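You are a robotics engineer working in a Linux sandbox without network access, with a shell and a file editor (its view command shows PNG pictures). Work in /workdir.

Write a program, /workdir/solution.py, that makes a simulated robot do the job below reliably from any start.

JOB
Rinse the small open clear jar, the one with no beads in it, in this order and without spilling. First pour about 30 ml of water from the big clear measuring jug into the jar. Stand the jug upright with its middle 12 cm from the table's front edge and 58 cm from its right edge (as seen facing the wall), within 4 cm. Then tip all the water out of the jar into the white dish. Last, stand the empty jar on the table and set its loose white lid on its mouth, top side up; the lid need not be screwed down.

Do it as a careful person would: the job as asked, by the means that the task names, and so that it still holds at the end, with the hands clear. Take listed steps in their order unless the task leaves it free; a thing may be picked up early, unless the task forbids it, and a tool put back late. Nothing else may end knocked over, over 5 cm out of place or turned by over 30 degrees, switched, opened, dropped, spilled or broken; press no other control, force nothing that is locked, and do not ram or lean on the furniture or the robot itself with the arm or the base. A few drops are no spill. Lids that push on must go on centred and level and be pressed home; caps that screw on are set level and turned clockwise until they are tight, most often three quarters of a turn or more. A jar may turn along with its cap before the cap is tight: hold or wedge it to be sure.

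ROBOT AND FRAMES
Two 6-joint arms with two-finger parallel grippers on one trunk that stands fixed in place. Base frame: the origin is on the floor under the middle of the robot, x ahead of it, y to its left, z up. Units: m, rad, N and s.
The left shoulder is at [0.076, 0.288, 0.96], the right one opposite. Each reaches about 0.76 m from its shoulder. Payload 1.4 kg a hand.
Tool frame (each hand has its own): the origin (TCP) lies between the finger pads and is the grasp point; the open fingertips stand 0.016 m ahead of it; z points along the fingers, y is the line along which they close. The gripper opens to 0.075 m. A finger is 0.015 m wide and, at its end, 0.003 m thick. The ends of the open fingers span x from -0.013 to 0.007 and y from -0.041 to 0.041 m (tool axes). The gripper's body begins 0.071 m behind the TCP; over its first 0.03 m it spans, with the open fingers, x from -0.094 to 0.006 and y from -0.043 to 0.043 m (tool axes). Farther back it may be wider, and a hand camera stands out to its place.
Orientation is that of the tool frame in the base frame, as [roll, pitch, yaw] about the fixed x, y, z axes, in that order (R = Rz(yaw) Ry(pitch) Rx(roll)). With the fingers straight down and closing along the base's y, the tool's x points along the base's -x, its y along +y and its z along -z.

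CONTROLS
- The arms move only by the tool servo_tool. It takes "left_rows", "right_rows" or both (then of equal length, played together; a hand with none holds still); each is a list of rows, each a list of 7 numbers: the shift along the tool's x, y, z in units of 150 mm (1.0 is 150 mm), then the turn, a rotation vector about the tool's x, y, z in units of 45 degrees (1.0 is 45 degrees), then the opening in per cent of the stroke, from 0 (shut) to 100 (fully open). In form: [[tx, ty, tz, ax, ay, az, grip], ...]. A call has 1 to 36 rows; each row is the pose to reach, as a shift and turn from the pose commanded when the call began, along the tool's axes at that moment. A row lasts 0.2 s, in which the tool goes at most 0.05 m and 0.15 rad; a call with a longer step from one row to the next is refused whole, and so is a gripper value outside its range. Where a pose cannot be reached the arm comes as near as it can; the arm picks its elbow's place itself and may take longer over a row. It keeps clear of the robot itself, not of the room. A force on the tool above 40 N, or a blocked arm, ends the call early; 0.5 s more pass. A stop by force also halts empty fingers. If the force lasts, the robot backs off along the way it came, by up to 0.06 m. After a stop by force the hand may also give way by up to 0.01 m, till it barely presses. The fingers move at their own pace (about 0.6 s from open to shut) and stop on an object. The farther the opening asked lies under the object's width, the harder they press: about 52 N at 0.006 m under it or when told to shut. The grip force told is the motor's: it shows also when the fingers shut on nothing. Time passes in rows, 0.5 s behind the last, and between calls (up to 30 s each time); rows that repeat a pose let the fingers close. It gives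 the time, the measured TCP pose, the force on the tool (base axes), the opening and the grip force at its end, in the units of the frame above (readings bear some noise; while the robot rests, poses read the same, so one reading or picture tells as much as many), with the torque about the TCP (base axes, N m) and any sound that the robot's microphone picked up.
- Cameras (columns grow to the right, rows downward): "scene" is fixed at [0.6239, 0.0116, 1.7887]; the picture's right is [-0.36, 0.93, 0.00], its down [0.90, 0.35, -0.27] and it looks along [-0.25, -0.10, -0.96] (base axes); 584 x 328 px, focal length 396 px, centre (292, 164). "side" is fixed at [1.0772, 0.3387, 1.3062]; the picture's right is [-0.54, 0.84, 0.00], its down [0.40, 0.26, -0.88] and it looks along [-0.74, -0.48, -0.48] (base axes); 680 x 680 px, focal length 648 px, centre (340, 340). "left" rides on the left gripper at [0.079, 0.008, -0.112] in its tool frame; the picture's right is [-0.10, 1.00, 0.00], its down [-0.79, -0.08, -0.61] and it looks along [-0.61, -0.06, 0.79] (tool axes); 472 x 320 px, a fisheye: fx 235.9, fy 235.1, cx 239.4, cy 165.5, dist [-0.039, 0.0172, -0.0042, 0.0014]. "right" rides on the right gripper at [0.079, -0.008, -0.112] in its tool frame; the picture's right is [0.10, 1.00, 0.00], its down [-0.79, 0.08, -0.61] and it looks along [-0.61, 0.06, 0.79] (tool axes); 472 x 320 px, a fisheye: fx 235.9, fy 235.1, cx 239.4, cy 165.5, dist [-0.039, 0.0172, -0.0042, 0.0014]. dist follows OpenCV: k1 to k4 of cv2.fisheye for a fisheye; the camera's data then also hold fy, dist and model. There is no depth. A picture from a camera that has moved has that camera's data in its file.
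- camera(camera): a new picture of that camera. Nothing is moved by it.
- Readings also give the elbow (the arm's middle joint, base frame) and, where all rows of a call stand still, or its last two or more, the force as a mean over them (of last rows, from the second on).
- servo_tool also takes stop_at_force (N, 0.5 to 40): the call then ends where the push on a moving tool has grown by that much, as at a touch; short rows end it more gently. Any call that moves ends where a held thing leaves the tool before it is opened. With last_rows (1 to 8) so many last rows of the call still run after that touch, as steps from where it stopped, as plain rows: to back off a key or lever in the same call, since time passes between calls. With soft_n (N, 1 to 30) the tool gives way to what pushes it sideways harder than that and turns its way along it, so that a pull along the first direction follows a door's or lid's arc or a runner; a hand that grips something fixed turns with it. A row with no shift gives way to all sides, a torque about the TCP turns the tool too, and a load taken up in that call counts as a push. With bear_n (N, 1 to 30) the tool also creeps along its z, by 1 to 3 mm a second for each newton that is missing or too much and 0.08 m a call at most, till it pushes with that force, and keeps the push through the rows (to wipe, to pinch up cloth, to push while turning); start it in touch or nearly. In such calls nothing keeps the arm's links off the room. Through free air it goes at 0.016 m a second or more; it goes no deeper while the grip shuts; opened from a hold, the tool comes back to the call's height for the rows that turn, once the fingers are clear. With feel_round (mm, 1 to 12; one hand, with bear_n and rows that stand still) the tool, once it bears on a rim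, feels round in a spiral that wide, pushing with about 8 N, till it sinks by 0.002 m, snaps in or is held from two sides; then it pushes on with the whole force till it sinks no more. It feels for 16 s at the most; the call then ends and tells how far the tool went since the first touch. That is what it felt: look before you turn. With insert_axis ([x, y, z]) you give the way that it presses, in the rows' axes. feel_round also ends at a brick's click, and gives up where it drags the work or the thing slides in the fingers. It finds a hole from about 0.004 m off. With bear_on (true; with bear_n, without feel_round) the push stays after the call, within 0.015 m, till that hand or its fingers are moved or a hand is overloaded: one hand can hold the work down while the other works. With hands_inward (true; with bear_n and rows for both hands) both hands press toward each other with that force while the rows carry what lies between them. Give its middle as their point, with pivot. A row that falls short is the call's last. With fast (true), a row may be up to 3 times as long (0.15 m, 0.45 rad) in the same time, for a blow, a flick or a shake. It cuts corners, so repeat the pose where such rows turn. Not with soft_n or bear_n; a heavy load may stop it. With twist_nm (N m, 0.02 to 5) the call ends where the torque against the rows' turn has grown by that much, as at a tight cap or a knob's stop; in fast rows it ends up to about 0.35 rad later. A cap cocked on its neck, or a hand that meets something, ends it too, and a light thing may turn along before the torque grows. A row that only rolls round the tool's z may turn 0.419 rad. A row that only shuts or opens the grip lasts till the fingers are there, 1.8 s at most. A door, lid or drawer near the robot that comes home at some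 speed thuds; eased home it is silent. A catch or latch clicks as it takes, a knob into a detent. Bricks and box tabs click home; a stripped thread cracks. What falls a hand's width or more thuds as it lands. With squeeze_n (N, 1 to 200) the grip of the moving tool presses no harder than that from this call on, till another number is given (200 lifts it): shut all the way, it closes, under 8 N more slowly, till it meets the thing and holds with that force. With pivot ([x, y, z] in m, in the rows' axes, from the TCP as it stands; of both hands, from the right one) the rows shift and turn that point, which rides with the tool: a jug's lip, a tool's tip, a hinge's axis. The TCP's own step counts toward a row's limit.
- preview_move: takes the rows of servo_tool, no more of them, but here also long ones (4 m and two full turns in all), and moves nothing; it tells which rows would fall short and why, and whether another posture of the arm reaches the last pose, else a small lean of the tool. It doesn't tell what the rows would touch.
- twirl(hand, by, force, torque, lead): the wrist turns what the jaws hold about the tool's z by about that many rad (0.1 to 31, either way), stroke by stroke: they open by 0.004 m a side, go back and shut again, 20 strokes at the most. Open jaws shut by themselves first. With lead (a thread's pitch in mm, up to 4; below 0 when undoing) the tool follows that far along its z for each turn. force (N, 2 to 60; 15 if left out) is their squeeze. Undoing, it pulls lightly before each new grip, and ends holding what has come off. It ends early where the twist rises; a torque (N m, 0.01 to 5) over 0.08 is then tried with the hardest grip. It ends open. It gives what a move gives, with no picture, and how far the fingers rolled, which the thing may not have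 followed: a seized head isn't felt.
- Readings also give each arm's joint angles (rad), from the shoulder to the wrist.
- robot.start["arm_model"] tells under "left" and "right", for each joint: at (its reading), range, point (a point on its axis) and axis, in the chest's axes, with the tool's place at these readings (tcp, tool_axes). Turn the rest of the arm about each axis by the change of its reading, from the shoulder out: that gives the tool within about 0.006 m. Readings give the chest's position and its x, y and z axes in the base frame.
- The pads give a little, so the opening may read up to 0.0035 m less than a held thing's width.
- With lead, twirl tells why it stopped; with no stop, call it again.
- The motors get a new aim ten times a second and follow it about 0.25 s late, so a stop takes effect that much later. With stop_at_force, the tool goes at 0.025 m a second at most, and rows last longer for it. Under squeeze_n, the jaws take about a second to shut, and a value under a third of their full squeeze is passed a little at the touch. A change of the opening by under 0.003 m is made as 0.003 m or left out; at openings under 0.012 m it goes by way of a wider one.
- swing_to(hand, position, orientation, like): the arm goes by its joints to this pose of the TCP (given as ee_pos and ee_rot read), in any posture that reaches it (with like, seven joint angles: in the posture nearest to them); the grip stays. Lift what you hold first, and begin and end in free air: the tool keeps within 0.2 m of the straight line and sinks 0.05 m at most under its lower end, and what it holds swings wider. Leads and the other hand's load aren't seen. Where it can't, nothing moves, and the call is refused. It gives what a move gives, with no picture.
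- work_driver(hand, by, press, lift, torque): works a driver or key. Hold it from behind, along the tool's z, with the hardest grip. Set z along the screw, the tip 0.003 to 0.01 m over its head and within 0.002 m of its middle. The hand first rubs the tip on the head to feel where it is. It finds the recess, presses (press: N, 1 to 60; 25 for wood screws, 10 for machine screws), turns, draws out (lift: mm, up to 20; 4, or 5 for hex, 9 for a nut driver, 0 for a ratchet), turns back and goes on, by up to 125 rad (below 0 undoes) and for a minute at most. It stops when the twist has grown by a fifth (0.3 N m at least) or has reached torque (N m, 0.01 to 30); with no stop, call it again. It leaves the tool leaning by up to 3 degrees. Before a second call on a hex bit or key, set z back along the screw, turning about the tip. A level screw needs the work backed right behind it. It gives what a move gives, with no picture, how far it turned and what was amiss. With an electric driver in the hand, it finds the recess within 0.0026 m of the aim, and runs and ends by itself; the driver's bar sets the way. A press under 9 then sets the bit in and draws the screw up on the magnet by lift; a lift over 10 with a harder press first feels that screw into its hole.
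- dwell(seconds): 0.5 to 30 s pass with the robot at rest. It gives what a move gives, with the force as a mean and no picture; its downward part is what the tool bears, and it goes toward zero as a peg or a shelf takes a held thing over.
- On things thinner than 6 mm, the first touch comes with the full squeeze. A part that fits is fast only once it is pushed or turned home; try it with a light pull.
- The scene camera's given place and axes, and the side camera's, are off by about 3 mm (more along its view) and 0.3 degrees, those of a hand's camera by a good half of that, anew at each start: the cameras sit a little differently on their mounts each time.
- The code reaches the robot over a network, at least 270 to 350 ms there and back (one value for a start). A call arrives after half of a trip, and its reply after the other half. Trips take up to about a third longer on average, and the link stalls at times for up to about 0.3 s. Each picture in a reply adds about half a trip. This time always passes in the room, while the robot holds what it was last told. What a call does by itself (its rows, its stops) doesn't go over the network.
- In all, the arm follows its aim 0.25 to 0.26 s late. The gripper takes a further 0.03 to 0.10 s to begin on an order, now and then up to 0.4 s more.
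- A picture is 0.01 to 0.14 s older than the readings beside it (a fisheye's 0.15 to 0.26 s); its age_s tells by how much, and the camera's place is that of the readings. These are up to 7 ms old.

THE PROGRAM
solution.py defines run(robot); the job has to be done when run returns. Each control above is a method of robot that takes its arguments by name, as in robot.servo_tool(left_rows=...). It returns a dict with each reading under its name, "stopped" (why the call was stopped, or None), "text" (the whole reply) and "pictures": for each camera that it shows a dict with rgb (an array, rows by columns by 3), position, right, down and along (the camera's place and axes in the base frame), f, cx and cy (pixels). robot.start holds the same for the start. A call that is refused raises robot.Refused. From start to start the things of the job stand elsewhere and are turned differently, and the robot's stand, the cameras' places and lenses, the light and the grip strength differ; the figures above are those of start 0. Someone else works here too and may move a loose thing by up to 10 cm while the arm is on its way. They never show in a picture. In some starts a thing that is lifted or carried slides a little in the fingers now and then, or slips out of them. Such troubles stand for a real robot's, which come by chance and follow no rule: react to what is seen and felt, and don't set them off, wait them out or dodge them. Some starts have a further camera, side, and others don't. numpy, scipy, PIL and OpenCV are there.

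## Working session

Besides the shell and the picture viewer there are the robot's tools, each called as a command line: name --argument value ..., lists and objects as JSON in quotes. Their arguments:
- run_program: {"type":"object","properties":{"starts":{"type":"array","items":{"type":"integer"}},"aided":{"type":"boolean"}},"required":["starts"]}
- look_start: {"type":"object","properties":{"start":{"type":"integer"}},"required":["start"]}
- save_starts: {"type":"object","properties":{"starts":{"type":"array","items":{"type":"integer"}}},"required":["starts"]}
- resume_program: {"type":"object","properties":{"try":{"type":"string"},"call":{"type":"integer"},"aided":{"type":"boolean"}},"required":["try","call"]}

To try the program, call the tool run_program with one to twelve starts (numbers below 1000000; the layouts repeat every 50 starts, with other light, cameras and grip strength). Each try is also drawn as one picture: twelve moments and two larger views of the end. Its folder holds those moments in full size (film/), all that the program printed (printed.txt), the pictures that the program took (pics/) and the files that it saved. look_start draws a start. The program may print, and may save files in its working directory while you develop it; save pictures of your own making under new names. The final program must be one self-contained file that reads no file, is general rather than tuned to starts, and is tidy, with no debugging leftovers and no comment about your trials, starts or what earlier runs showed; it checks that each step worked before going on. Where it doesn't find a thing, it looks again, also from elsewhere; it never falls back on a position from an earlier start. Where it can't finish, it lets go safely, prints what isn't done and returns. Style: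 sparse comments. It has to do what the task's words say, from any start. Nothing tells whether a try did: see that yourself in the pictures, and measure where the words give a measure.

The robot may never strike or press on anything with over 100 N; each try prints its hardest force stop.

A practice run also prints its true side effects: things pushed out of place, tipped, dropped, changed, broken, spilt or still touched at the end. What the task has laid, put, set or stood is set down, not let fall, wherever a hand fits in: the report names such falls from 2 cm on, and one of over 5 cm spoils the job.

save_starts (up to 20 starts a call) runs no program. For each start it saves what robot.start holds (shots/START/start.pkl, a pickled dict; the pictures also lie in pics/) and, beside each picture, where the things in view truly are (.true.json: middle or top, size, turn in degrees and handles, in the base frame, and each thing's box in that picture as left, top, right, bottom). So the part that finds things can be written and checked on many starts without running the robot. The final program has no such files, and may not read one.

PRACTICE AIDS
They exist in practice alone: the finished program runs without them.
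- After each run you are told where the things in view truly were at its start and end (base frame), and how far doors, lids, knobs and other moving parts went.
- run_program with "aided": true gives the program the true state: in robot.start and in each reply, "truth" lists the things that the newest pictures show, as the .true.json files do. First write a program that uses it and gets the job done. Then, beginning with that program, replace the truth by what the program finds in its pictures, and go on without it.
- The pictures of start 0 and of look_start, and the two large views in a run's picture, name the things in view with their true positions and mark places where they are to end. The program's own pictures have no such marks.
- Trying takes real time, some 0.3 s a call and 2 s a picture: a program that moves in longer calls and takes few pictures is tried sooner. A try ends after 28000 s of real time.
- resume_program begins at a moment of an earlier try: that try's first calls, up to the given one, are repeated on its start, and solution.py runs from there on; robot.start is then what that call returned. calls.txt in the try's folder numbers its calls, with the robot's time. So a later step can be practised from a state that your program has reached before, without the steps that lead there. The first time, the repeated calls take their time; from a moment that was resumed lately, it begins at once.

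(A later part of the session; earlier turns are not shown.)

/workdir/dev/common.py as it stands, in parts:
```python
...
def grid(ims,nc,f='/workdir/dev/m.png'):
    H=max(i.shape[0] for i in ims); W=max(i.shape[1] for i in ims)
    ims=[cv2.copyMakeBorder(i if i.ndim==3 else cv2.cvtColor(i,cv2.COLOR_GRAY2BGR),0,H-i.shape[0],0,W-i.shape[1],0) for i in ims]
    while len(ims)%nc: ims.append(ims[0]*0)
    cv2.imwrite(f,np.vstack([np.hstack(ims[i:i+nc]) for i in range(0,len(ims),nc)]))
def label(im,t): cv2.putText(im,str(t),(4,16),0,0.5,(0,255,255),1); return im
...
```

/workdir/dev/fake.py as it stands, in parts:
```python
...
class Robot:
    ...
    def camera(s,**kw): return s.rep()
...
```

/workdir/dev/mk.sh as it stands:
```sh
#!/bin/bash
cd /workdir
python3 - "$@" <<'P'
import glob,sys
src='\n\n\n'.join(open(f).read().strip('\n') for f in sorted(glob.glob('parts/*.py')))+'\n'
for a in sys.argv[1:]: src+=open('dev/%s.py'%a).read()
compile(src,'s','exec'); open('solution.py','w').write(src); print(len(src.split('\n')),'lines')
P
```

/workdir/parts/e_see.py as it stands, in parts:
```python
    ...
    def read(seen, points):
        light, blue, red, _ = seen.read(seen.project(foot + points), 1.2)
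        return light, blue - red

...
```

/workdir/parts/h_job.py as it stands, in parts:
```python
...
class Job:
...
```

View /workdir/dev/m.png

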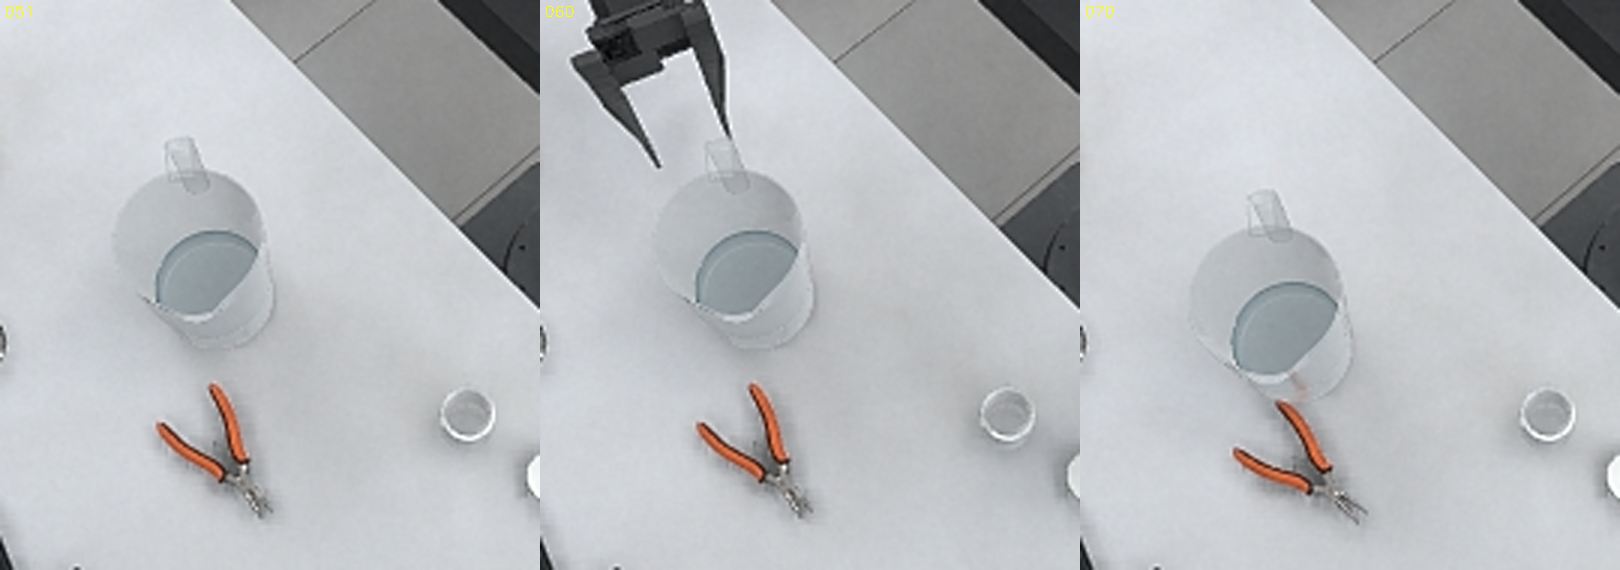

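```bash
cd /workdir && cat parts/g_grip.py | sed -n 1,70p; cat > dev/peek.py <<'P'

def run(robot):
    s=robot.start
    def show(r):
        print({k:np.round(r[k],4).tolist() for k in r if k.startswith('right_') and k not in('right_elbow',)}, r.get('stopped'))
        for t in r.get('truth',[]):
            if 'jug' in t['name'] or 'round' in t['name']: print(t)
    show(s)
    for c in ('scene','right','left'):
        r=robot.camera(camera=c); show(r)
P
bash dev/mk.sh peek
```

```text
# ------------------------------------------------------- grips and motions

class Grip:
    """Ways to hold a thing: `poses` of the tool in its frame, each reached from `up` above and `back` behind."""

    def __init__(self, thing, poses, up, back, opening, squeeze, widths, touches):
        self.thing, self.poses, self.up, self.back = thing, poses, up, back
        self.opening, self.squeeze, self.widths, self.touches = opening, squeeze, widths, touches

    def before(self, tools):
        return shifted(tools, UP * self.up - self.back * heading(bearing(tools[..., :3, 2])))

    def ease(self, planner, arm, tools, skip=()):
        both = np.stack([tools, self.before(tools)])
        return planner.ease(arm, both, self.touches + skip, self.opening, LOADS[None]).min(0)


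def rim_poses():
    """The fingers must meet the wall squarely, or the jug turns; where they touch it depends on their lean."""
    side, way, lean = combinations(np.array([-138, -90, 90, 138]) * RAD, (1, -1), np.array([15, 30, 45]) * RAD)
    on_wall = pose(vec(0.0555, way * (0.022 * lean - 0.012), 0.119), about(Y, 3 * RAD) @ aim(way * 90 * RAD, lean))
    return pose(rot=about(UP, side)) @ on_wall


def round_poses(height, leans, reach):
    rot = aim(*combinations(np.arange(-180, 180, 10) * RAD, np.array(leans) * RAD))
    return pose(UP * height - rot @ np.array(reach), rot)


BY_HANDLE = Grip("jug", pose([-0.077, 0, 0.098], aim(0, np.array([79 * RAD]))),
                 up=0.014, back=0.043, opening=0.06, squeeze=200, widths=(0.014, 0.026), touches=("handle",))
BY_RIM = Grip("jug", rim_poses(),
              up=0.06, back=0.0, opening=0.045, squeeze=200, widths=(0.002, 0.014), touches=WHOLE_JUG)
JAR_TO_TIP = Grip("jar", round_poses(0.03, [50], [0, 0, 0]),
                  up=0.06, back=0.03, opening=STROKE, squeeze=20, widths=(0.039, 0.048), touches=("jar",))
JAR_TO_MOVE = Grip("jar", round_poses(0.03, [20, 35, 50], [0, 0, 0]),
                   up=0.06, back=0.03, opening=STROKE, squeeze=20, widths=(0.039, 0.048), touches=("jar",))
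BY_SKIRT = Grip("lid", round_poses(0.003, [20], [0.003, 0, 0.016]),
                up=0.065, back=0.0, opening=0.07, squeeze=15, widths=(0.04, 0.048), touches=("lid",))
JAR_AND_LID = Grip("jar", round_poses(0.032, [20, 32], [0, 0, 0.016]),
                   up=0.08, back=0.0, opening=0.07, squeeze=8, widths=(0.04, 0.05), touches=("jar",))

JUG_WEIGHT, CARRY_HEIGHT = 6.2, 0.017
JUG_TOE, FIRST_TILT = np.array([0.0505, 0.0, 0.0]), 15 * RAD


def pouring(jar, way, tilt, onset):
    """Poses of the jug: its toe stays low over the table, and from the onset on it tilts about its lip."""
    def rise(angle):
        return (about(Y, angle) @ (JUG_LIP - JUG_TOE))[..., 2]

    share = np.minimum(np.asarray(tilt) / onset, 1)
    toe = CARRY_HEIGHT + (0.069 - rise(onset) - CARRY_HEIGHT) * eased(share)
    lip = jar + heading(way) * (0.001 - 0.036 * (1 - share))[..., None] + UP * (toe + rise(share * onset))[..., None]
    rot = about(UP, way) @ about(Y, tilt)
    return pose(lip - rot @ JUG_LIP, rot)


def tipping(dish, azimuth, spin, drift, rise, tilt):
    """Poses of the jar with its lip over the dish; the lip draws back as the water begins to shoot forward."""
    way = azimuth + drift * (tilt - 90 * RAD)
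    rot = about(UP, way) @ about(Y, tilt)
    height = 0.038 + np.maximum(0.04 / np.tan(np.minimum(tilt, 90 * RAD)), rise * eased((tilt - 75 * RAD) / (45 * RAD)))
    ahead = 0.002 - 0.012 * eased((tilt - 50 * RAD) / (30 * RAD))
    return pose(dish + height[..., None] * UP + ahead[..., None] * heading(way) - rot @ JAR_LIP, rot @ about(UP, spin))


def hooking(side):
1606 lines
```

resume_program --try "049_start308" --call 43 --aided true

```text
start 308: the program ran to its end; ended at 134 s after 3 calls; force stops 0; side effects: none; picture: runs/050_start308/film.png
truly, at the start (base frame, m): water jug middle [0.518, -0.148, 0.832], turned 3.0 degrees; spare bead jar middle [0.422, 0.116, 0.789], turned 17.0 degrees; work table top [0.7, 0.1, 0.76], turned -90.0 degrees; sorting dish middle [0.524, 0.293, 0.772], turned 7.0 degrees; jar lid middle [0.4, 0.2, 0.766], turned -90.0 degrees; sponge middle [0.63, -0.43, 0.776]; brass bangle middle [0.67, -0.32, 0.762], turned -90.0 degrees; steel bangle middle [0.7, -0.235, 0.762], turned -90.0 degrees; round-nose pliers handle middle [0.582, -0.005, 0.766], turned to -0.0 degrees (shut 0.0, open 15.0); round-nose pliers middle [0.607, -0.001, 0.766], turned -90.0 degrees; gift box lid middle [0.82, -0.26, 0.781], turned -90.0 degrees; gift box middle [0.82, -0.26, 0.773], turned -90.0 degrees
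truly, at the end (base frame, m): water jug middle [0.498, -0.135, 0.832], turned -122.0 degrees; spare bead jar middle [0.422, 0.116, 0.789], turned 17.0 degrees; work table top [0.7, 0.1, 0.76], turned -90.0 degrees; sorting dish middle [0.524, 0.293, 0.772], turned 7.0 degrees; jar lid middle [0.4, 0.2, 0.766], turned -90.0 degrees; brass bangle middle [0.67, -0.32, 0.762], turned -90.0 degrees; steel bangle middle [0.7, -0.235, 0.762], turned -90.0 degrees; sponge middle [0.63, -0.43, 0.776]; round-nose pliers handle middle [0.582, -0.005, 0.766], turned to -0.0 degrees (shut 0.0, open 15.0); round-nose pliers middle [0.607, -0.001, 0.766], turned -90.0 degrees; ear hook middle [0.642, 0.255, 0.761], turned -35.0 degrees; ear hook middle [0.655, 0.176, 0.761], turned -29.0 degrees; head pin middle [0.618, 0.314, 0.761], turned 160.0 degrees; head pin middle [0.622, 0.314, 0.761], turned 164.0 degrees; head pin middle [0.626, 0.313, 0.761], turned 169.0 degrees; head pin middle [0.631, 0.314, 0.761], turned 174.0 degrees
truly, parts that move: round-nose pliers handle turns from 0 (shut) to 15 (open) degrees: -0 at the start, -0 to -0 on the way, -0 at the end; cleaner time key slides from 0 (shut) to 2 (open) mm: -0 at the start, -0 to -0 on the way, -0 at the end; cleaner start key slides from 0 (shut) to 2 (open) mm: -0 at the start, -0 to -0 on the way, -0 at the end; bead drop turns from -125 (shut) to 125 (open) degrees: -101.1 at the start, -101.1 to -101.1 on the way, -101.1 at the end
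{'right_ee_pos': [0.4649, -0.2358, 0.8802], 'right_ee_rot': [-3.068, 1.395, -1.803], 'right_force': [-0.2, -0.8, 1.7], 'right_ft_torque': [-0.05, 0.06, -0.02], 'right_gripper_width': 0.0601, 'right_finger_force': 0.1, 'right_joint angles': [-0.232, 0.518, 0.0, 2.026, 0.197, 0.192, -1.176]} None
{'name': 'water jug', 'centre': [0.498, -0.135, 0.832], 'size': [0.173, 0.12, 0.145], 'yaw': -122.0, 'tilt': 0, 'foot_top_z': [0.76, 0.905], 'handles': [[0.456, -0.203, 0.84]]}
{'name': 'round-nose pliers handle', 'centre': [0.582, -0.005, 0.766], 'moves': 'turns', 'axis': [0.0, 0.0, 1.0], 'pivot': [0.597, 0.025, 0.766], 'now': -0.0, 'shut_open': [0.0, 15.0]}
{'name': 'round-nose pliers', 'centre': [0.607, -0.001, 0.766], 'size': [0.129, 0.033, 0.012], 'yaw': -90.0, 'tilt': 0, 'foot_top_z': [0.76, 0.772]}
{} None
{'name': 'water jug', 'centre': [0.498, -0.135, 0.832], 'size': [0.173, 0.12, 0.145], 'yaw': -122.0, 'tilt': 0, 'foot_top_z': [0.76, 0.905], 'handles': [[0.456, -0.203, 0.84]]}
{'name': 'round-nose pliers handle', 'centre': [0.582, -0.005, 0.766], 'moves': 'turns', 'axis': [0.0, 0.0, 1.0], 'pivot': [0.597, 0.025, 0.766], 'now': -0.0, 'shut_open': [0.0, 15.0]}
{'name': 'round-nose pliers', 'centre': [0.607, -0.001, 0.766], 'size': [0.129, 0.033, 0.012], 'yaw': -90.0, 'tilt': 0, 'foot_top_z': [0.76, 0.772]}
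{} None
{'name': 'water jug', 'centre': [0.498, -0.135, 0.832], 'size': [0.173, 0.12, 0.145], 'yaw': -122.0, 'tilt': 0, 'foot_top_z': [0.76, 0.905], 'handles': [[0.456, -0.203, 0.84]]}
{'name': 'round-nose pliers handle', 'centre': [0.582, -0.005, 0.766], 'moves': 'turns', 'axis': [0.0, 0.0, 1.0], 'pivot': [0.597, 0.025, 0.766], 'now': -0.0, 'shut_open': [0.0, 15.0]}
{'name': 'round-nose pliers', 'centre': [0.607, -0.001, 0.766], 'size': [0.129, 0.033, 0.012], 'yaw': -90.0, 'tilt': 0, 'foot_top_z': [0.76, 0.772]}
{} None
{'name': 'water jug', 'centre': [0.498, -0.135, 0.832], 'size': [0.173, 0.12, 0.145], 'yaw': -122.0, 'tilt': 0, 'foot_top_z': [0.76, 0.905], 'handles': [[0.456, -0.203, 0.84]]}
{'name': 'round-nose pliers handle', 'centre': [0.582, -0.005, 0.766], 'moves': 'turns', 'axis': [0.0, 0.0, 1.0], 'pivot': [0.597, 0.025, 0.766], 'now': -0.0, 'shut_open': [0.0, 15.0]}
{'name': 'round-nose pliers', 'centre': [0.607, -0.001, 0.766], 'size': [0.129, 0.033, 0.012], 'yaw': -90.0, 'tilt': 0, 'foot_top_z': [0.76, 0.772]}
```

resume_program --try "049_start308" --call 45 --aided true

```text
start 308: the program ran to its end; ended at 137 s after 3 calls; force stops 0; side effects: jug is still touched; picture: runs/051_start308/film.png
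truly, at the start (base frame, m): water jug middle [0.518, -0.148, 0.832], turned 3.0 degrees; spare bead jar middle [0.422, 0.116, 0.789], turned 17.0 degrees; work table top [0.7, 0.1, 0.76], turned -90.0 degrees; sorting dish middle [0.524, 0.293, 0.772], turned 7.0 degrees; jar lid middle [0.4, 0.2, 0.766], turned -90.0 degrees; sponge middle [0.63, -0.43, 0.776]; brass bangle middle [0.67, -0.32, 0.762], turned -90.0 degrees; steel bangle middle [0.7, -0.235, 0.762], turned -90.0 degrees; round-nose pliers handle middle [0.582, -0.005, 0.766], turned to -0.0 degrees (shut 0.0, open 15.0); round-nose pliers middle [0.607, -0.001, 0.766], turned -90.0 degrees; gift box lid middle [0.82, -0.26, 0.781], turned -90.0 degrees; gift box middle [0.82, -0.26, 0.773], turned -90.0 degrees
truly, at the end (base frame, m): water jug middle [0.518, -0.103, 0.832], turned -131.0 degrees; spare bead jar middle [0.422, 0.116, 0.789], turned 17.0 degrees; work table top [0.7, 0.1, 0.76], turned -90.0 degrees; sorting dish middle [0.524, 0.293, 0.772], turned 7.0 degrees; jar lid middle [0.4, 0.2, 0.766], turned -90.0 degrees; round-nose pliers handle middle [0.583, -0.003, 0.766], turned to -0.0 degrees (shut 0.0, open 15.0); steel bangle middle [0.7, -0.235, 0.762], turned -90.0 degrees; round-nose pliers middle [0.609, 0.002, 0.766], turned -87.0 degrees; brass bangle middle [0.67, -0.32, 0.762], turned -90.0 degrees; sponge middle [0.63, -0.43, 0.776]; ear hook middle [0.642, 0.255, 0.761], turned -35.0 degrees; ear hook middle [0.655, 0.176, 0.761], turned -29.0 degrees; head pin middle [0.618, 0.314, 0.761], turned 160.0 degrees; head pin middle [0.622, 0.314, 0.761], turned 164.0 degrees; head pin middle [0.626, 0.313, 0.761], turned 169.0 degrees; head pin middle [0.631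, 0.314, 0.761], turned 174.0 degrees
truly, parts that move: round-nose pliers handle turns from 0 (shut) to 15 (open) degrees: -0 at the start, -0 to -0 on the way, -0 at the end
{'right_ee_pos': [0.4735, -0.1937, 0.8694], 'right_ee_rot': [3.073, 1.416, -1.932], 'right_force': [-0.5, -3.1, 2.5], 'right_ft_torque': [0.07, 0.05, 0.11], 'right_gripper_width': 0.0603, 'right_finger_force': 0.7, 'right_joint angles': [-0.12, 0.552, 0.0, 2.152, -0.391, 0.23, -0.717]} None
{'name': 'water jug', 'centre': [0.518, -0.103, 0.832], 'size': [0.173, 0.12, 0.145], 'yaw': -131.0, 'tilt': 0, 'foot_top_z': [0.76, 0.905], 'handles': [[0.466, -0.164, 0.84]]}
{'name': 'round-nose pliers handle', 'centre': [0.583, -0.003, 0.766], 'moves': 'turns', 'axis': [0.0, 0.0, 1.0], 'pivot': [0.597, 0.028, 0.766], 'now': -0.0, 'shut_open': [0.0, 15.0]}
{'name': 'round-nose pliers', 'centre': [0.609, 0.002, 0.766], 'size': [0.129, 0.033, 0.012], 'yaw': -87.0, 'tilt': 0, 'foot_top_z': [0.76, 0.772]}
{} None
{'name': 'water jug', 'centre': [0.518, -0.103, 0.832], 'size': [0.173, 0.12, 0.145], 'yaw': -131.0, 'tilt': 0, 'foot_top_z': [0.76, 0.905], 'handles': [[0.466, -0.164, 0.84]]}
{'name': 'round-nose pliers handle', 'centre': [0.583, -0.003, 0.766], 'moves': 'turns', 'axis': [0.0, 0.0, 1.0], 'pivot': [0.597, 0.028, 0.766], 'now': -0.0, 'shut_open': [0.0, 15.0]}
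{'name': 'round-nose pliers', 'centre': [0.609, 0.002, 0.766], 'size': [0.129, 0.033, 0.012], 'yaw': -87.0, 'tilt': 0, 'foot_top_z': [0.76, 0.772]}
{} None
{'name': 'water jug', 'centre': [0.518, -0.103, 0.832], 'size': [0.173, 0.12, 0.145], 'yaw': -131.0, 'tilt': 0, 'foot_top_z': [0.76, 0.905], 'handles': [[0.466, -0.164, 0.84]]}
{'name': 'round-nose pliers handle', 'centre': [0.583, -0.003, 0.766], 'moves': 'turns', 'axis': [0.0, 0.0, 1.0], 'pivot': [0.597, 0.028, 0.766], 'now': -0.0, 'shut_open': [0.0, 15.0]}
{'name': 'round-nose pliers', 'centre': [0.609, 0.002, 0.766], 'size': [0.129, 0.033, 0.012], 'yaw': -87.0, 'tilt': 0, 'foot_top_z': [0.76, 0.772]}
{} None
{'name': 'water jug', 'centre': [0.518, -0.103, 0.832], 'size': [0.173, 0.12, 0.145], 'yaw': -131.0, 'tilt': 0, 'foot_top_z': [0.76, 0.905], 'handles': [[0.466, -0.164, 0.84]]}
{'name': 'round-nose pliers handle', 'centre': [0.583, -0.003, 0.766], 'moves': 'turns', 'axis': [0.0, 0.0, 1.0], 'pivot': [0.597, 0.028, 0.766], 'now': -0.0, 'shut_open': [0.0, 15.0]}
{'name': 'round-nose pliers', 'centre': [0.609, 0.002, 0.766], 'size': [0.129, 0.033, 0.012], 'yaw': -87.0, 'tilt': 0, 'foot_top_z': [0.76, 0.772]}
```

```bash
cd /workdir && cat parts/e_see.py | sed -n 1,248p
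```

```text
# ------------------------------------------------------------------ things
# A thing's frame has its origin under its middle; the jug's x points to the spout.
# A rating tells how well a picture agrees with each trial place: about 0 for bare table.

JAR_RADIUS, JAR_HEIGHT, JAR_RING, JAR_RING_Z = 0.0216, 0.058, 0.0212, 0.046
JAR_BORE, JAR_FLOOR, LABEL_Z, JAR_ML_PER_M = 0.0205, 0.0025, 0.0285, 1220.0
JAR_LIP = np.array([0.0195, 0.0, JAR_HEIGHT])
LID_RADIUS, LID_HEIGHT, LID_SEAT = 0.0222, 0.012, 0.052
DISH_RADIUS, DISH_HEIGHT = 0.039, 0.023
JUG_HEIGHT, JUG_FLOOR, USUAL_LEVEL = 0.145, 0.003, 0.037
JUG_LIP = np.array([0.0715, 0.0, JUG_HEIGHT])
HANDLE_BEND = np.linspace(0, np.pi / 2, 7)
HANDLE = np.concatenate([vec(np.linspace(-0.06, -0.071, 3), 0, 0.1335),
                         vec(-0.075 - 0.0195 * np.sin(HANDLE_BEND), 0, 0.114 + 0.0195 * np.cos(HANDLE_BEND)),
                         np.linspace([-0.0945, 0, 0.107], [-0.09, 0, 0.035], 12)])

# A patch of each thing (radius, height), the radius of the table round it, and its likely tints against that table.
PATCHES = {"jar": (0.012, 0.006, 0.042, [(-0.14, 0.0, 0.0), (-0.21, 0.048, -0.045),
                                         (-0.04, 0.02, -0.017), (-0.15, -0.035, 0.02)]),
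           "lid": (0.012, 0.012, 0.033, [(0.22, -0.01, 0.01)]),
           "dish": (0.022, 0.012, 0.053, [(0.0, -0.055, 0.035)]),
           "used dish": (0.022, 0.012, 0.053, [(0.0, -0.055, 0.035), (-0.06, -0.03, 0.012), (-0.12, -0.005, -0.01)]),
           "jug": (0.034, 0.035, 0.09, [(-0.19, 0.045, -0.04), (-0.15, 0.018, -0.016)])}
TINT_SPREAD = np.array([0.13, 0.03, 0.025])


def circle(radius, z, count=32):
    return np.asarray(radius)[..., None] * heading(np.arange(count) * 2 * np.pi / count) + np.asarray(z)[..., None] * UP


def spots(middle, reach, step):
    span = np.arange(-reach, reach + step / 2, step)
    offsets = vec(*combinations(span, span), 0)
    return middle + offsets[norm(offsets) <= reach + 1e-6]


def soft(value, half):
    return value / (np.abs(value) + half)


def seen_mean(values, clear):
    seen = clear > 0.9
    return (values * seen).sum(-1) / np.maximum(seen.sum(-1), 0.5 * seen.shape[-1])


def seen_median(readings):
    return np.ma.median(np.ma.array(readings[:3], mask=[readings[3] < 0.9] * 3), -1).filled(9.0)


def table_edge(views, start, along, outward):
    """How far `outward` from `start` the first long step in brightness lies."""
    steps, found = np.arange(0, 0.45, 0.002), []
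    lines = start + steps[:, None, None] * outward + np.linspace(0, 1, 60)[:, None] * along
    for view in views:
        inner, on, outer = view.across(lines, 1.6)
        strength = np.abs(seen_mean(soft(inner[0] - outer[0], 0.06), np.minimum(inner[3], outer[3])))
        first = np.argmax(strength > 0.65)
        if first:
            found.append(steps[first + np.argmax(strength[first:first + 10])])
    return np.median(found) if found else None


def rate_ring(view, feet, scale):
    """The white ring under the jar's neck is bright, but for its far side when that is seen from low down."""
    toward = place(view.at) - feet - UP * JAR_RING_Z
    angles = np.linspace(-np.pi, np.pi, 48, endpoint=False)
    near = ((120 * RAD - np.abs(angles)) / (15 * RAD)).clip(np.sign(unit(toward)[:, 2:] - 0.8), 1)
    ring = JAR_RING * heading(bearing(toward)[:, None] + angles) + UP * (JAR_RING_Z - 0.0005 * (1 - near[..., None]))
    inner, on, outer = view.across(feet[:, None] + ring, scale * max(1, round(0.27 / norm(toward).mean(), 1)))
    step = np.abs(near * (inner[0] - outer[0]))
    ridge = near * (on[0] - (inner[0] + outer[0]) / 2) - 0.35 * step - (step - 0.2).clip(0) * (view.dist is None)
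    return seen_mean(soft(ridge, 0.04).clip(-0.3), on[3])


def rate_jar(view, feet, scale):
    """From close by, the jar's faint outline counts as well as its ring."""
    if view.dist is None:
        return rate_ring(view, feet, scale)
    toward = (place(view.at) - feet)[:, None]
    facing, half = bearing(toward), np.arccos((JAR_RADIUS / norm(toward[..., :2])).clip(0, 1))
    base = JAR_RADIUS * heading(facing + np.linspace(-1.4, 1.4, 16)) + 0.001 * UP
    sides = JAR_RADIUS * heading(facing + np.array([half, -half])) + np.linspace(0.004, 0.042, 10)[:, None] * UP
    edges = view.follows(feet[:, None] + base, 2.0).mean(-1) + view.follows(feet[:, None] + sides, 2.0).mean((0, 2))
    return 0.6 * rate_ring(view, feet, scale) + 0.4 * edges


def rate_lid(view, feet, scale):
    inner, on, outer = view.across(feet[:, None] + circle(LID_RADIUS, LID_HEIGHT), scale)
    return seen_mean(soft(inner[0] - outer[0], 0.15), on[3])


def rate_dish(view, feet, scale):
    inner, on, outer = view.across(feet[:, None] + circle(DISH_RADIUS, DISH_HEIGHT), scale)
    return seen_mean(soft((inner[0] + 2 * on[0]) / 3 - outer[0], 0.12), on[3])


def jug_radius(z):
    return 0.051 + 0.0075 * np.asarray(z) / JUG_HEIGHT


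def jug_ring(z, angles):
    spout = 0.013 * np.exp(-(angles / 0.33) ** 2) * ((z - JUG_HEIGHT) / 0.025 + 1).clip(0) ** 2
    return (jug_radius(z) + spout)[..., None] * heading(angles) + z[..., None] * UP


def outline(line, eyes, half_axes):
    """Both outlines of a tube round `line`, seen from the eyes; its section is an ellipse."""
    sideways = unit(np.cross(np.gradient(line, axis=0), line - eyes[:, None]))
    reach = sideways * half_axes ** 2 / norm(sideways * half_axes)[..., None]
    return np.stack([line + reach, line - reach], 1)


def rate_jug_edges(view, poses, scale, handle=0.8):
    eyes = apply(inv(poses), place(view.at))
    heights = np.linspace(0.005, 0.135, 20)
    parts = ((1.0, jug_ring(np.array(JUG_HEIGHT), np.linspace(-np.pi, np.pi, 60))[None, None]),
             (0.7, circle(0.0505, 0.002, 40)[None, None]),
             (0.8, outline(heights[:, None] * UP, eyes, jug_radius(heights)[:, None])),
             (handle, outline(HANDLE, eyes, np.array([0.005, 0.0105, 0.005]))))
    return sum(weight * view.follows(apply(poses[:, None], part), scale).mean((1, 2))
               for weight, part in parts if weight)


def rate_water(view, feet, scale, level=np.array([USUAL_LEVEL])):
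    inner, on, outer = view.across(feet[:, None] + circle(jug_radius(level[:, None]) - 0.002, level[:, None]), scale)
    teal = inner - outer
    return seen_mean(soft(teal[1] - teal[2] - 0.3 * teal[0], 0.04), on[3])


RATINGS = {"jar": rate_jar, "lid": rate_lid, "dish": rate_dish, "jug": rate_water}


def likeness(name, view, feet):
    radius, z, around, tints = PATCHES["used dish" if name == "dish" and view.dish_used else name]
    rings = circle(np.resize([radius, radius / 2], 18), z, 18), circle(np.resize([0, 0.008, 0.016], 30) + around, 0, 30)
    patch, table = (seen_median(view.read(view.project(feet[:, None] + points), 1.5)) for points in rings)
    unlike = norm(((patch - table).T[:, None] - tints) / (TINT_SPREAD + [0, 0.3, 0.3] * np.abs(tints))).min(1)
    return 1 / (1 + 3 * (unlike - 0.8).clip(0) ** 2)


def refine(rate, view, start, scales, loose):
    """`loose` is how far the height may differ from that of the start."""
    best = start
    for scale in scales:
        best, score = maximise(lambda p: rate(view, p, scale) - 0.01 * ((p[:, 2] - start[2]) / loose) ** 2,
                               best, np.array([0.002, 0.002, min(0.002, loose)]) * scale, 10, 60)
    return best, score


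def locate(name, view, feet):
    """The likeliest of the trial places on the table, refined, with its rating."""
    rate, (scales, loose) = RATINGS[name], ((1.0,), 0.001) if view.dist is None else ((2.0, 1.0), 0.004)
    scores = rate(view, feet, scales[0])
    top = np.argsort(-scores)[:2000]
    feet, scores, found = feet[top], scores[top] * likeness(name, view, feet[top]), []
    for _ in range(6):
        start = feet[np.argmax(scores)]
        scores[norm(feet - start) < 0.012] = -1
        best, score = refine(rate, view, start, scales, loose)
        found.append((best, score * likeness(name, view, best[None])[0]))
    return max(found, key=lambda pair: pair[1])


def fit(rate, view, start, spread, scales, pivot=np.zeros(3)):
    """The pose near `start` that rates best; `spread` is its likely shift and turn, in its own axes."""
    def trial(x):
        x = x * spread
        return start @ pose(pivot + x[..., :3], turn(x[..., 3:])) @ pose(-pivot)

    best = np.zeros(6)
    for scale in scales:
        best, score = maximise(lambda x: rate(view, trial(x), scale) - 0.015 * (x * x).sum(-1),
                               best, [0.33 * scale] * 6, 14, 90)
    return trial(best), score


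def fit_held_jug(view, thought, grip):
    """The jug's pose and rating; its handle may have turned about the point `grip` and slid through the fingers."""
    angle, ahead, drop = combinations(np.arange(-4, 37, 2) * RAD, np.arange(-0.032, 0.021, 0.004),
                                      np.arange(-0.008, 0.06, 0.004))
    shifts = ahead[:, None] * np.cross(thought[:3, 1], UP) - drop[:, None] * UP
    trials = shifted(thought, shifts) @ pose(grip, about(Y, angle)) @ pose(-grip)
    likeliest = np.argsort(2 * norm(shifts) - rate_jug_edges(view, trials, 2.0))[:3]
    spread = np.array([0.005, 0.003, 0.005, 0.0, 0.04, 0.0])
    fits = [fit(rate_jug_edges, view, start, spread, (2.0, 1.0), grip) for start in (thought, *trials[likeliest])]
    return max(fits, key=lambda pair: pair[1] - 2 * norm(place(pair[0]) - place(thought)))


def rate_lid_edges(view, poses, scale):
    near = bearing(apply(inv(poses[0]), place(view.at))) + np.linspace(-1.3, 1.3, 16)
    top, skirt = circle(LID_RADIUS, LID_HEIGHT, 48), LID_RADIUS * heading(near)
    return view.follows(apply(poses, top), scale).mean(-1) + 0.4 * view.follows(apply(poses, skirt), scale).mean(-1)


def measure_jug(views, feet, likely_yaw=None):
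    """The standing jug's pose and its water level; hand cameras count most."""
    def rate(view, x, scale, handle):
        edges = rate_jug_edges(view, pose(x[:, :3], about(UP, x[:, 4])), scale, handle)
        return edges + 0.7 * rate_water(view, x[:, :3], scale, x[:, 3]) - 0.02 * ((x[:, 2] - TABLE_Z) / 0.005) ** 2

    yaws = np.arange(-180, 180, 3) * RAD
    votes, fits = 0 if likely_yaw is None else 0.3 * np.cos(yaws - likely_yaw), []
    for view, foot in zip(views, feet):
        best = np.r_[foot, USUAL_LEVEL, 0]
        for scale in (2.0, 1.0):
            steps = np.array([0.002, 0.002, 0.001, 0.003, 0]) * scale
            best, _ = maximise(lambda x: rate(view, x, scale, 0), best, steps, 10, 60)
        votes = votes + rate_jug_edges(view, pose(best[:3], about(UP, yaws)), 1.5)
        fits.append(best[:4])
    yaw, steps = yaws[np.argmax(votes)], [0.0015, 0.0015, 0.001, 0.002, 0.04]
    fits = [maximise(lambda x: rate(view, x, 1.0, 0.8), np.r_[start, yaw], steps)[0]
            for view, start in zip(views, fits)]
    best = np.average(fits, 0, [0.01 if view.dist is None else 1 for view in views])
    return pose(best[:3], about(UP, best[4])), best[3]


def jug_cells():
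    span = np.arange(-0.06, 0.06, 0.003)
    cells = vec(*combinations(span, span, np.arange(JUG_FLOOR, JUG_HEIGHT, 0.001)))
    return cells[norm(cells[:, :2]) < jug_radius(cells[:, 2]) - 0.002]


def brimming_tilt(level):
    """The tilt at which a jug that is filled so far begins to pour."""
    cells = jug_cells()
    to_brim = JUG_LIP - 0.006 * X - cells
    return np.quantile(np.arctan2(to_brim[:, 2], to_brim[:, 0]), (cells[:, 2] > level).mean())


def water_aside(view, jug, level):
    """How far to the side of the tilted jug's supposed middle the front of its water is seen from above."""
    cells = jug_cells()
    points = apply(jug, cells)
    surface = points[np.abs(points[:, 2] - np.quantile(points[:, 2], (cells[:, 2] < level).mean())) < 0.001]
    aside = jug[:3, 1]
    ahead, middle = np.cross(aside, UP), surface.mean(0)
    rows = ((surface - middle) @ ahead).max() - np.arange(0.0, 0.05, 0.002)
    offsets, outward = np.arange(-22, 23) * 0.001, np.outer([1, -1], np.arange(70) * 0.001)
    across = (offsets[:, None] + outward[:, None])[..., None, None]
    _, blue, red, clear = view.read(view.project(middle + rows[:, None] * ahead + across * aside), 1.0)
    if (clear > 0.98).mean() < 0.3:
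        return 0.0
    wet = ((blue - red - np.percentile((blue - red)[clear > 0.98], 15)) / 0.04 - 0.7).clip(0, 1)
    uneven = ((wet[0] - wet[1]) ** 2 * (clear.min(0) > 0.98)).sum((1, 2))
    best = np.argmin(uneven[5:-5]) + 5
    return offsets[best] if uneven[[best - 5, best + 5]].min() > uneven[best] + 40 else 0.0
```

```bash
cd /workdir && cat parts/d_cam.py; cat dev/hooks.py
```

```text
# ----------------------------------------------------------------- cameras

FAINT, SHARP = 0.008, 0.7


def blur(image, sigma):
    return cv2.GaussianBlur(image, (0, 0), sigma)


def sample(image, pixels):
    flat = np.clip(pixels.reshape(-1, 2), -1e4, 1e4).astype(np.float32)
    rows = np.resize(flat, (-(-len(flat) // 512), 512, 2))
    values = cv2.remap(image, rows, None, cv2.INTER_LINEAR, borderMode=cv2.BORDER_REPLICATE)
    return values.reshape((-1,) + image.shape[2:])[:len(flat)].reshape(pixels.shape[:-1] + image.shape[2:])


class View:
    """One picture with its camera model; `at` is the camera's pose."""

    def __init__(self, picture, arm=None, dish_used=False):
        self.rgb, self.dish_used = picture["rgb"], dish_used
        rot = np.array([picture["right"], picture["down"], picture["along"]], float).T
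        self.at = pose(picture["position"], Rotation.from_matrix(rot).as_matrix())
        self.focal = np.array([picture["f"], picture.get("fy", picture["f"])])
        self.centre = np.array([picture["cx"], picture["cy"]])
        self.dist = picture.get("dist")
        red, green, blue = np.moveaxis(np.log(self.rgb.astype(np.float32) + 12), -1, 0)
        self.light, self.blue, self.red = (red + green + blue) / 3, blue - red, red - (green + blue) / 2
        self.clear = np.pad(np.ones(np.array(red.shape) - 6, np.float32), 3)
        self.blurred = {}
        if arm:
            self.q, self.mount = arm.q, inv(arm.reading) @ self.at
            self.mask_hand(arm.reading, arm.width)
            self.at = arm.tool @ self.mount

    def mask_hand(self, tool, width):
        corners = ((0.008, 0.018, 0.005), (-0.012, 0.018, 0.005), (0.008, -0.03, 0.014),
                   (0.008, -0.072, 0.028), (-0.09, -0.072, 0.028))
        finger = np.array([[x, width / 2 + y, z] for x, z, thick in corners for y in (-0.002, thick)])
        body = vec(*combinations((0.01, -0.094), (-0.055, 0.055), (-0.066, -0.15)))
        for part in (finger, finger * [1, -1, 1], body):
            hull = cv2.convexHull(np.round(self.project(apply(tool, part))).astype(np.int32))
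            cv2.fillConvexPoly(self.clear, hull, 0)
        rows, columns = np.indices(self.clear.shape)
        self.clear[norm(vec(columns, rows) - self.centre) > 1.06 * self.focal[0]] = 0

    def mask_balls(self, centres, radii):
        sizes = radii * self.focal[0] / norm(centres - place(self.at))
        ahead = (centres - place(self.at)) @ self.at[:3, 2] > radii
        for pixel, size in zip(self.project(centres)[ahead].clip(-1e4, 1e4), sizes[ahead]):
            cv2.circle(self.clear, (int(pixel[0]), int(pixel[1])), int(size) + 2, 0, -1)

    def stretch(self, angle):
        a2, k = angle * angle, self.dist
        return 1 + a2 * (k[0] + a2 * (k[1] + a2 * (k[2] + a2 * k[3])))

    def project(self, points):
        p = (points - place(self.at)) @ axes(self.at)
        if self.dist is None:
            return p[..., :2] / np.maximum(p[..., 2:], 1e-6) * self.focal + self.centre
        r = np.hypot(p[..., 0], p[..., 1]) + 1e-12
        angle = np.arctan2(r, p[..., 2])
        return p[..., :2] * (angle * self.stretch(angle) / r)[..., None] * self.focal + self.centre

    def rays(self, pixels):
        """Directions in the camera's own axes."""
        m = (pixels - self.centre) / self.focal
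        r = norm(m) + 1e-12
        angle = np.arctan(r) if self.dist is None else r
        for _ in range(0 if self.dist is None else 6):
            angle = r / self.stretch(angle)
        return np.concatenate([m * (np.sin(angle) / r)[..., None], np.cos(angle)[..., None]], -1)

    def onto_plane(self, point, anchor, normal):
        """The shift along the line of sight that takes a point into a plane."""
        sight = point - place(self.at)
        return sight * ((anchor - point) @ normal) / (sight @ normal)

    def read(self, pixels, scale):
        """Light, blue, red and clearness at the pixels."""
        if scale not in self.blurred:
            self.blurred[scale] = blur(np.dstack([self.light, self.blue, self.red, self.clear]), 0.65 * scale)
        return np.moveaxis(sample(self.blurred[scale], pixels), -1, 0)

    def across(self, curves, scale):
        """Reads just inside, on and just outside curves that run anticlockwise."""
        pixels = self.project(curves).astype(np.float32)
        outward = unit(np.gradient(pixels, axis=-2))[..., ::-1] * np.float32([-1.6 * scale, 1.6 * scale])
        return [self.read(pixels + side * outward, scale) for side in (-1, 0, 1)]

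    def follows(self, curves, scale):
        """How well edges of either sign, however faint, run along the curves; clutter gives about 0."""
        if -scale not in self.blurred:
            smooth = blur(self.light, 0.9)
            slope = (cv2.Scharr(smooth, -1, 1, 0) + 1j * cv2.Scharr(smooth, -1, 0, 1)) / 32
            field = slope ** 2 / (np.abs(slope) ** 2 + FAINT ** 2) * cv2.erode(self.clear, np.ones((7, 7)))
            field = np.dstack([field.real, field.imag]).astype(np.float32)
            self.blurred[-scale] = blur(field, 0.7 * scale) - SHARP * blur(field, 2 + 2 * scale)
        pixels = self.project(curves)
        u, v = np.moveaxis(unit(np.gradient(pixels, axis=-2)), -1, 0)
        return (sample(self.blurred[-scale], pixels) * vec(v * v - u * u, -2 * u * v)).sum(-1)


def maximise(score, start, steps, rounds=12, tries=80):
    """A shrinking random search; `score` rates a stack of parameter sets."""
    random = np.random.default_rng(0)
    middle, spread = np.array(start, float), np.diag(np.array(steps, float))
    best, best_score = middle, -np.inf
    for _ in range(rounds):
        trials = middle + random.normal(size=(tries, len(middle))) @ spread
        trials[0] = best
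        scores = score(trials)
        order = np.argsort(-scores)[:tries // 6]
        best, best_score = trials[order[0]], scores[order[0]]
        away = trials[order] - middle
        covariance = 0.75 * away.T @ away / len(order) + 0.2 * spread.T @ spread
        spread = np.linalg.cholesky(covariance + 1e-16 * np.eye(len(middle))).T
        middle = trials[order].mean(0)
    return best, best_score


def straight_edges(view):
    """Rays to straight edges and the normals of their planes, in the tool's axes."""
    smooth = blur(view.light, 1.0)
    gx, gy = cv2.Scharr(smooth, -1, 1, 0) / 32, cv2.Scharr(smooth, -1, 0, 1) / 32
    a, b, power = (blur(m, 3.0) for m in (gx * gx - gy * gy, 2 * gx * gy, gx * gx + gy * gy))
    straight = np.hypot(a, b) / (power + 1e-9)
    found = (straight > 0.8) & (gx * gx + gy * gy > np.maximum(power, 0.007 ** 2))
    rows, columns = np.nonzero(found & (cv2.erode(view.clear, np.ones((11, 11))) > 0))
    pixels, angle = vec(columns, rows), np.arctan2(b, a)[rows, columns] / 2
    rays = view.rays(pixels)
    normals = unit(np.cross(rays, view.rays(pixels + vec(-np.sin(angle), np.cos(angle)))))
    return rays @ axes(view.mount).T, normals @ axes(view.mount).T, (straight[rows, columns] - 0.78) / 0.2


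def wrist_skew(views):
    """The wrist offsets under which the room's edges run along the base's axes."""
    edges = [(view.q, *straight_edges(view)) for view in views]

    def agreement(trials, width):
        total = 0
        for q, rays, normals, weights in edges:
            rot = np.swapaxes(hand_axes(q + np.pad(trials, ((0, 0), (3, 0)))), -1, -2)
            miss = ((normals @ rot) ** 2 / np.maximum(1 - (rays @ rot) ** 2, 0.05)).min(-1)
            total = total + np.exp(-miss / (2 * width ** 2)) @ weights
        return total

    rough, _ = maximise(lambda t: agreement(t, 3 * RAD), np.zeros(3), [3 * RAD] * 3, 4, 60)
    fine, _ = maximise(lambda t: agreement(t, 1.2 * RAD), rough, [0.8 * RAD] * 3, 7, 36)
    return np.r_[0, 0, 0, fine]



import pickle as _pk, sys as _sys
np.set_printoptions(precision=1,suppress=True,linewidth=200,legacy='1.25')
LOG=[]; TXT=[]; TRUE={}; JOB=[]; CLK=[0]
def say(*a): TXT.append('%d t%.0f '%(len(LOG)-1,CLK[0])+' '.join(str(x) for x in a))
def _where():
    f=_sys._getframe(2); out=[]
    while f:
        if isinstance(f.f_locals.get('self'),Job) and not f.f_code.co_name.startswith('_'): out.append(f.f_code.co_name)
        f=f.f_back
    return '/'.join(out[::-1])
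def _jug(t):
    c=np.array(t['centre']); h=np.array(t['handles'][0]); v=c-h
    yaw=np.arctan2(v[1],v[0]); pitch=np.arctan2(-v[2],np.hypot(v[0],v[1]))-np.arctan2(0.0075,0.0805)
    y2=t['yaw']*RAD+np.pi
    if t['tilt']>45 or (t['tilt']==0 and abs(wrap(y2-yaw))<0.03): yaw=y2
    if t['tilt']==0: pitch=0
    rot=about(UP,yaw)@about(Y,pitch)
    return pose(c-rot@[-0.0145,0,0.0725],rot)
def _truth(r):
    if 'truth' not in r: return
    tb=([t['top'] for t in LOG[0][2]['truth'] if t['name']=='work table']+[[t['centre'][0]+.3,t['centre'][1]-.1] for t in LOG[0][2]['truth'] if t['name']=='jar lid'])[0][:2]
    for t in r['truth']:
        n={'water jug':'jug','spare bead jar':'jar','jar lid':'lid','sorting dish':'dish'}.get(t['name'])
        if n=='dish' and min(np.linalg.norm(np.array(t['centre'][:2])-tb-o) for o in ([-.07,.33],[.01,.42]))<0.01: continue
        if n:
            p=_jug(t) if n=='jug' else pose(np.array(t['centre'])-UP*dict(jar=.029,lid=.006,dish=.0115)[n])
            if n in TRUE and apart(p,TRUE[n])>0.02 and JOB and n in JOB[0].things and apart(JOB[0].things[n],p)>0.02 and apart(JOB[0].things[n],TRUE[n])<0.015: say('*** MOVED',n,(place(p)-place(TRUE[n]))*1e3)
            TRUE[n]=p; TRUE[n+'_tilt']=t['tilt']
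class Spy:
    def __init__(s,r): s._r=r; s.start=r.start; s.Refused=r.Refused; LOG.append(('start',{},r.start,{})); _truth(r.start)
    def __getattr__(s,n):
        f=getattr(s._r,n)
        def g(**kw):
            r=f(**kw); CLK[0]=r.get('clock',CLK[0]); nt={'where':_where()}
            if JOB:
                nt['things']={k:v.copy() for k,v in JOB[0].things.items()}; nt['level']=JOB[0].level; nt['shift']=JOB[0].scene_shift.copy()
                nt['arms']={a.side:dict(q=a.q.copy(),goal=a.goal.copy(),skew=a.skew.copy(),bias=a.bias.copy(),held=a.held.copy(),holds=a.holds,weight=a.weight,tool=a.tool,reading=a.reading,width=a.width) for a in JOB[0].arms}
            LOG.append((n,kw,r,nt)); _truth(r)
            if 'out of reach' in r.get('text','') or r.get('stopped'): say('!!',r.get('stopped'),nt['where'])
            for l in r.get('text','').split('\n'):
                if 'sound' in l or 'heard' in l: say('SOUND',l[:100])
            return r
        return g
def _wrap(cls,name,after):
    f=getattr(cls,name) if cls else globals()[name]
    def g(*a,**k):
        try: out=f(*a,**k)
        except Trouble as e:
            if not hasattr(e,'said'): e.said=1; say('TROUBLE in',name,':',e)
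            raise
        after(out,*a,**k); return out
    setattr(cls,name,g) if cls else globals().__setitem__(name,g)
def _err(n,p): return (place(p)-place(TRUE[n]))*1e3 if n in TRUE else place(p)*1e3
_init=Job.__init__
def _i(s,r): _init(s,r); JOB.append(s)
Job.__init__=_i
_SC=[0]
_wrap(None,'locate',lambda o,*a:_SC.append(o[1]))
_FIT=[]
_wrap(None,'fit',lambda o,*a:_FIT.append(round(float(o[1]),2)))
def _fits(): o=list(_FIT); _FIT.clear(); return o
_wrap(Job,'prepare',lambda o,s:say('skew',s.left.skew[3:]/RAD,s.right.skew[3:]/RAD,'edges %.3f %.3f'%(s.table.front,s.table.right)))
_wrap(Job,'survey',lambda o,s,v:say('survey',{k:_err(k,p).round().tolist() for k,p in s.things.items()}))
_wrap(Job,'confirm',lambda o,s,n,v,**k:say('confirm',n,o,'%.2f/%.2f'%tuple(_SC[-2:]),_err(n,s.things[n])))
_wrap(Job,'look_at_jug',lambda o,s,*a:say('jug',_err('jug',s.things['jug']),'yaw %.1f'%(wrap(yaw_of(s.things['jug'])-(yaw_of(TRUE['jug']) if TRUE else 0))/RAD),'level %.4f onset %.1f'%(s.level,brimming_tilt(s.level)/RAD)))
_wrap(Job,'lift',lambda o,s,arm,g:say('lift',g.thing,arm.side,'w %.4f'%arm.width,'weight %.1f'%arm.weight,'track',(place(arm.tool)-place(arm.target))*1e3))
_wrap(Job,'set_down',lambda o,s,arm,w:say('set_down',place(w)*1e3))
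_wrap(Job,'reach_for',lambda o,s,arm,g,*a:say('reach',g.thing,'track',(place(arm.tool)-place(arm.target))*1e3))
def _wj(o,s,*a):
    J=s.right.tool@s.right.held; t='tilt %.1f'%(np.arccos(J[2,2])/RAD)
    if TRUE: t+=' true %.1f lip err %s true lip-jar %s'%(np.arccos(TRUE['jug'][2,2])/RAD,(apply(J,JUG_LIP)-apply(TRUE['jug'],JUG_LIP))*1e3,(apply(TRUE['jug'],JUG_LIP)-place(TRUE['jar']))@about(UP,bearing((s.right.tool@s.right.held)[:3,1])-np.pi/2)*1e3)
    say('watch_jug',_fits(),t)
_wrap(Job,'watch_jug',_wj)
def _w(o,*a):
    s=JOB[0]; t=''
    if s.right.holds: t='tilt %.1f goal %.1f'%(np.arccos((s.right.tool@s.right.held)[2,2])/RAD,np.arccos((s.right.target@s.right.held)[2,2])/RAD)+(' true %.1f %s'%(np.arccos(TRUE['jug'][2,2])/RAD,(apply(TRUE['jug'],JUG_LIP)-place(TRUE['jar']))@about(UP,bearing((s.right.tool@s.right.held)[:3,1])-np.pi/2)*1e3) if TRUE else '')
    say('ml %.1f'%o,t)
_wrap(None,'water_in_jar',_w)
_wrap(Job,'watch_jar',lambda o,s,*a:say('watch_jar',_err('jar',s.things['jar'])))
_wrap(Job,'look_across_jar',lambda o,s,*a:say('across',_err('jar',s.things['jar'])))
_wrap(None,'water_aside',lambda o,*a:say('aside %.1f'%(o*1e3)))
_wrap(Job,'lid_seen',lambda o,s,*a:say('lid_seen',_fits(),_err('lid',o),'tilt %.1f'%(np.arccos(min(1,o[2,2]))/RAD),'z %.1f'%((o[2,3]-s.things['jar'][2,3])*1e3),'like %.2f'%likeness('lid',a[0],place(o)[None])[0],TRUE and ('true',(place(TRUE['lid'])-place(TRUE['jar']))*1e3,TRUE['lid_tilt'])))
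_wrap(Job,'hover_lid',lambda o,s:say('  held lid - jar',(place(s.left.tool@s.left.held)-place(s.things['jar']))*1e3))
_wrap(Job,'hook_lid',lambda o,s,*a:say('set_lid jar',_err('jar',s.things['jar'])))
for _n in ('fill','stand_jug','empty','cap','recover','turn_jug','move_jar'): _wrap(Job,_n,lambda o,s,n=_n:say('== end',n))
_run=run
def run(robot):
    try: _run(Spy(robot))
    finally:
        _pk.dump(LOG,open('log.pkl','wb')); open('log.txt','w').write('\n'.join(TXT)+'\n')
```

```bash
cd /workdir && cat > dev/arr.py <<'P'

Job.fill=Job.arrange
Job.stand_jug=Job.empty=Job.cap=Job.check_jug=lambda s:None
P
bash dev/mk.sh hooks arr; python3 - <<'P'
exec(open('/workdir/dev/common.py').read())
d='/workdir/runs/049_start308/pics/'
ims=[]
for n in ('046','048'):
    im=cv2.imread(d+n+'_right.png')
    ims.append(label(cv2.resize(im,None,fx=1.8,fy=1.8,interpolation=cv2.INTER_CUBIC),n))
grid(ims,2)
P
cat dev/lg.sh; ls runs/*/log.pkl | sed 's/_start.*//' | uniq -c | tail -20 | tr '\n' ' '
```

```text
1690 lines
# lg.sh run start [pattern to drop]
grep -v -E " ml 0.0|== end (move_jar|recover)|${3:-zzzz}" /workdir/runs/0$1_start$2/log.txt | sed 's/  */ /g; s/\[ /[/g' | cut -c1-165
      2 runs/016       3 runs/022       3 runs/024       6 runs/025       6 runs/026       1 runs/027       6 runs/028       8 runs/030      10 runs/031       1 runs/032       1 runs/033      10 runs/034       1 runs/035       1 runs/036      11 runs/037       6 runs/038       2 runs/040      12 runs/041      12 runs/042      11 runs/045 
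```

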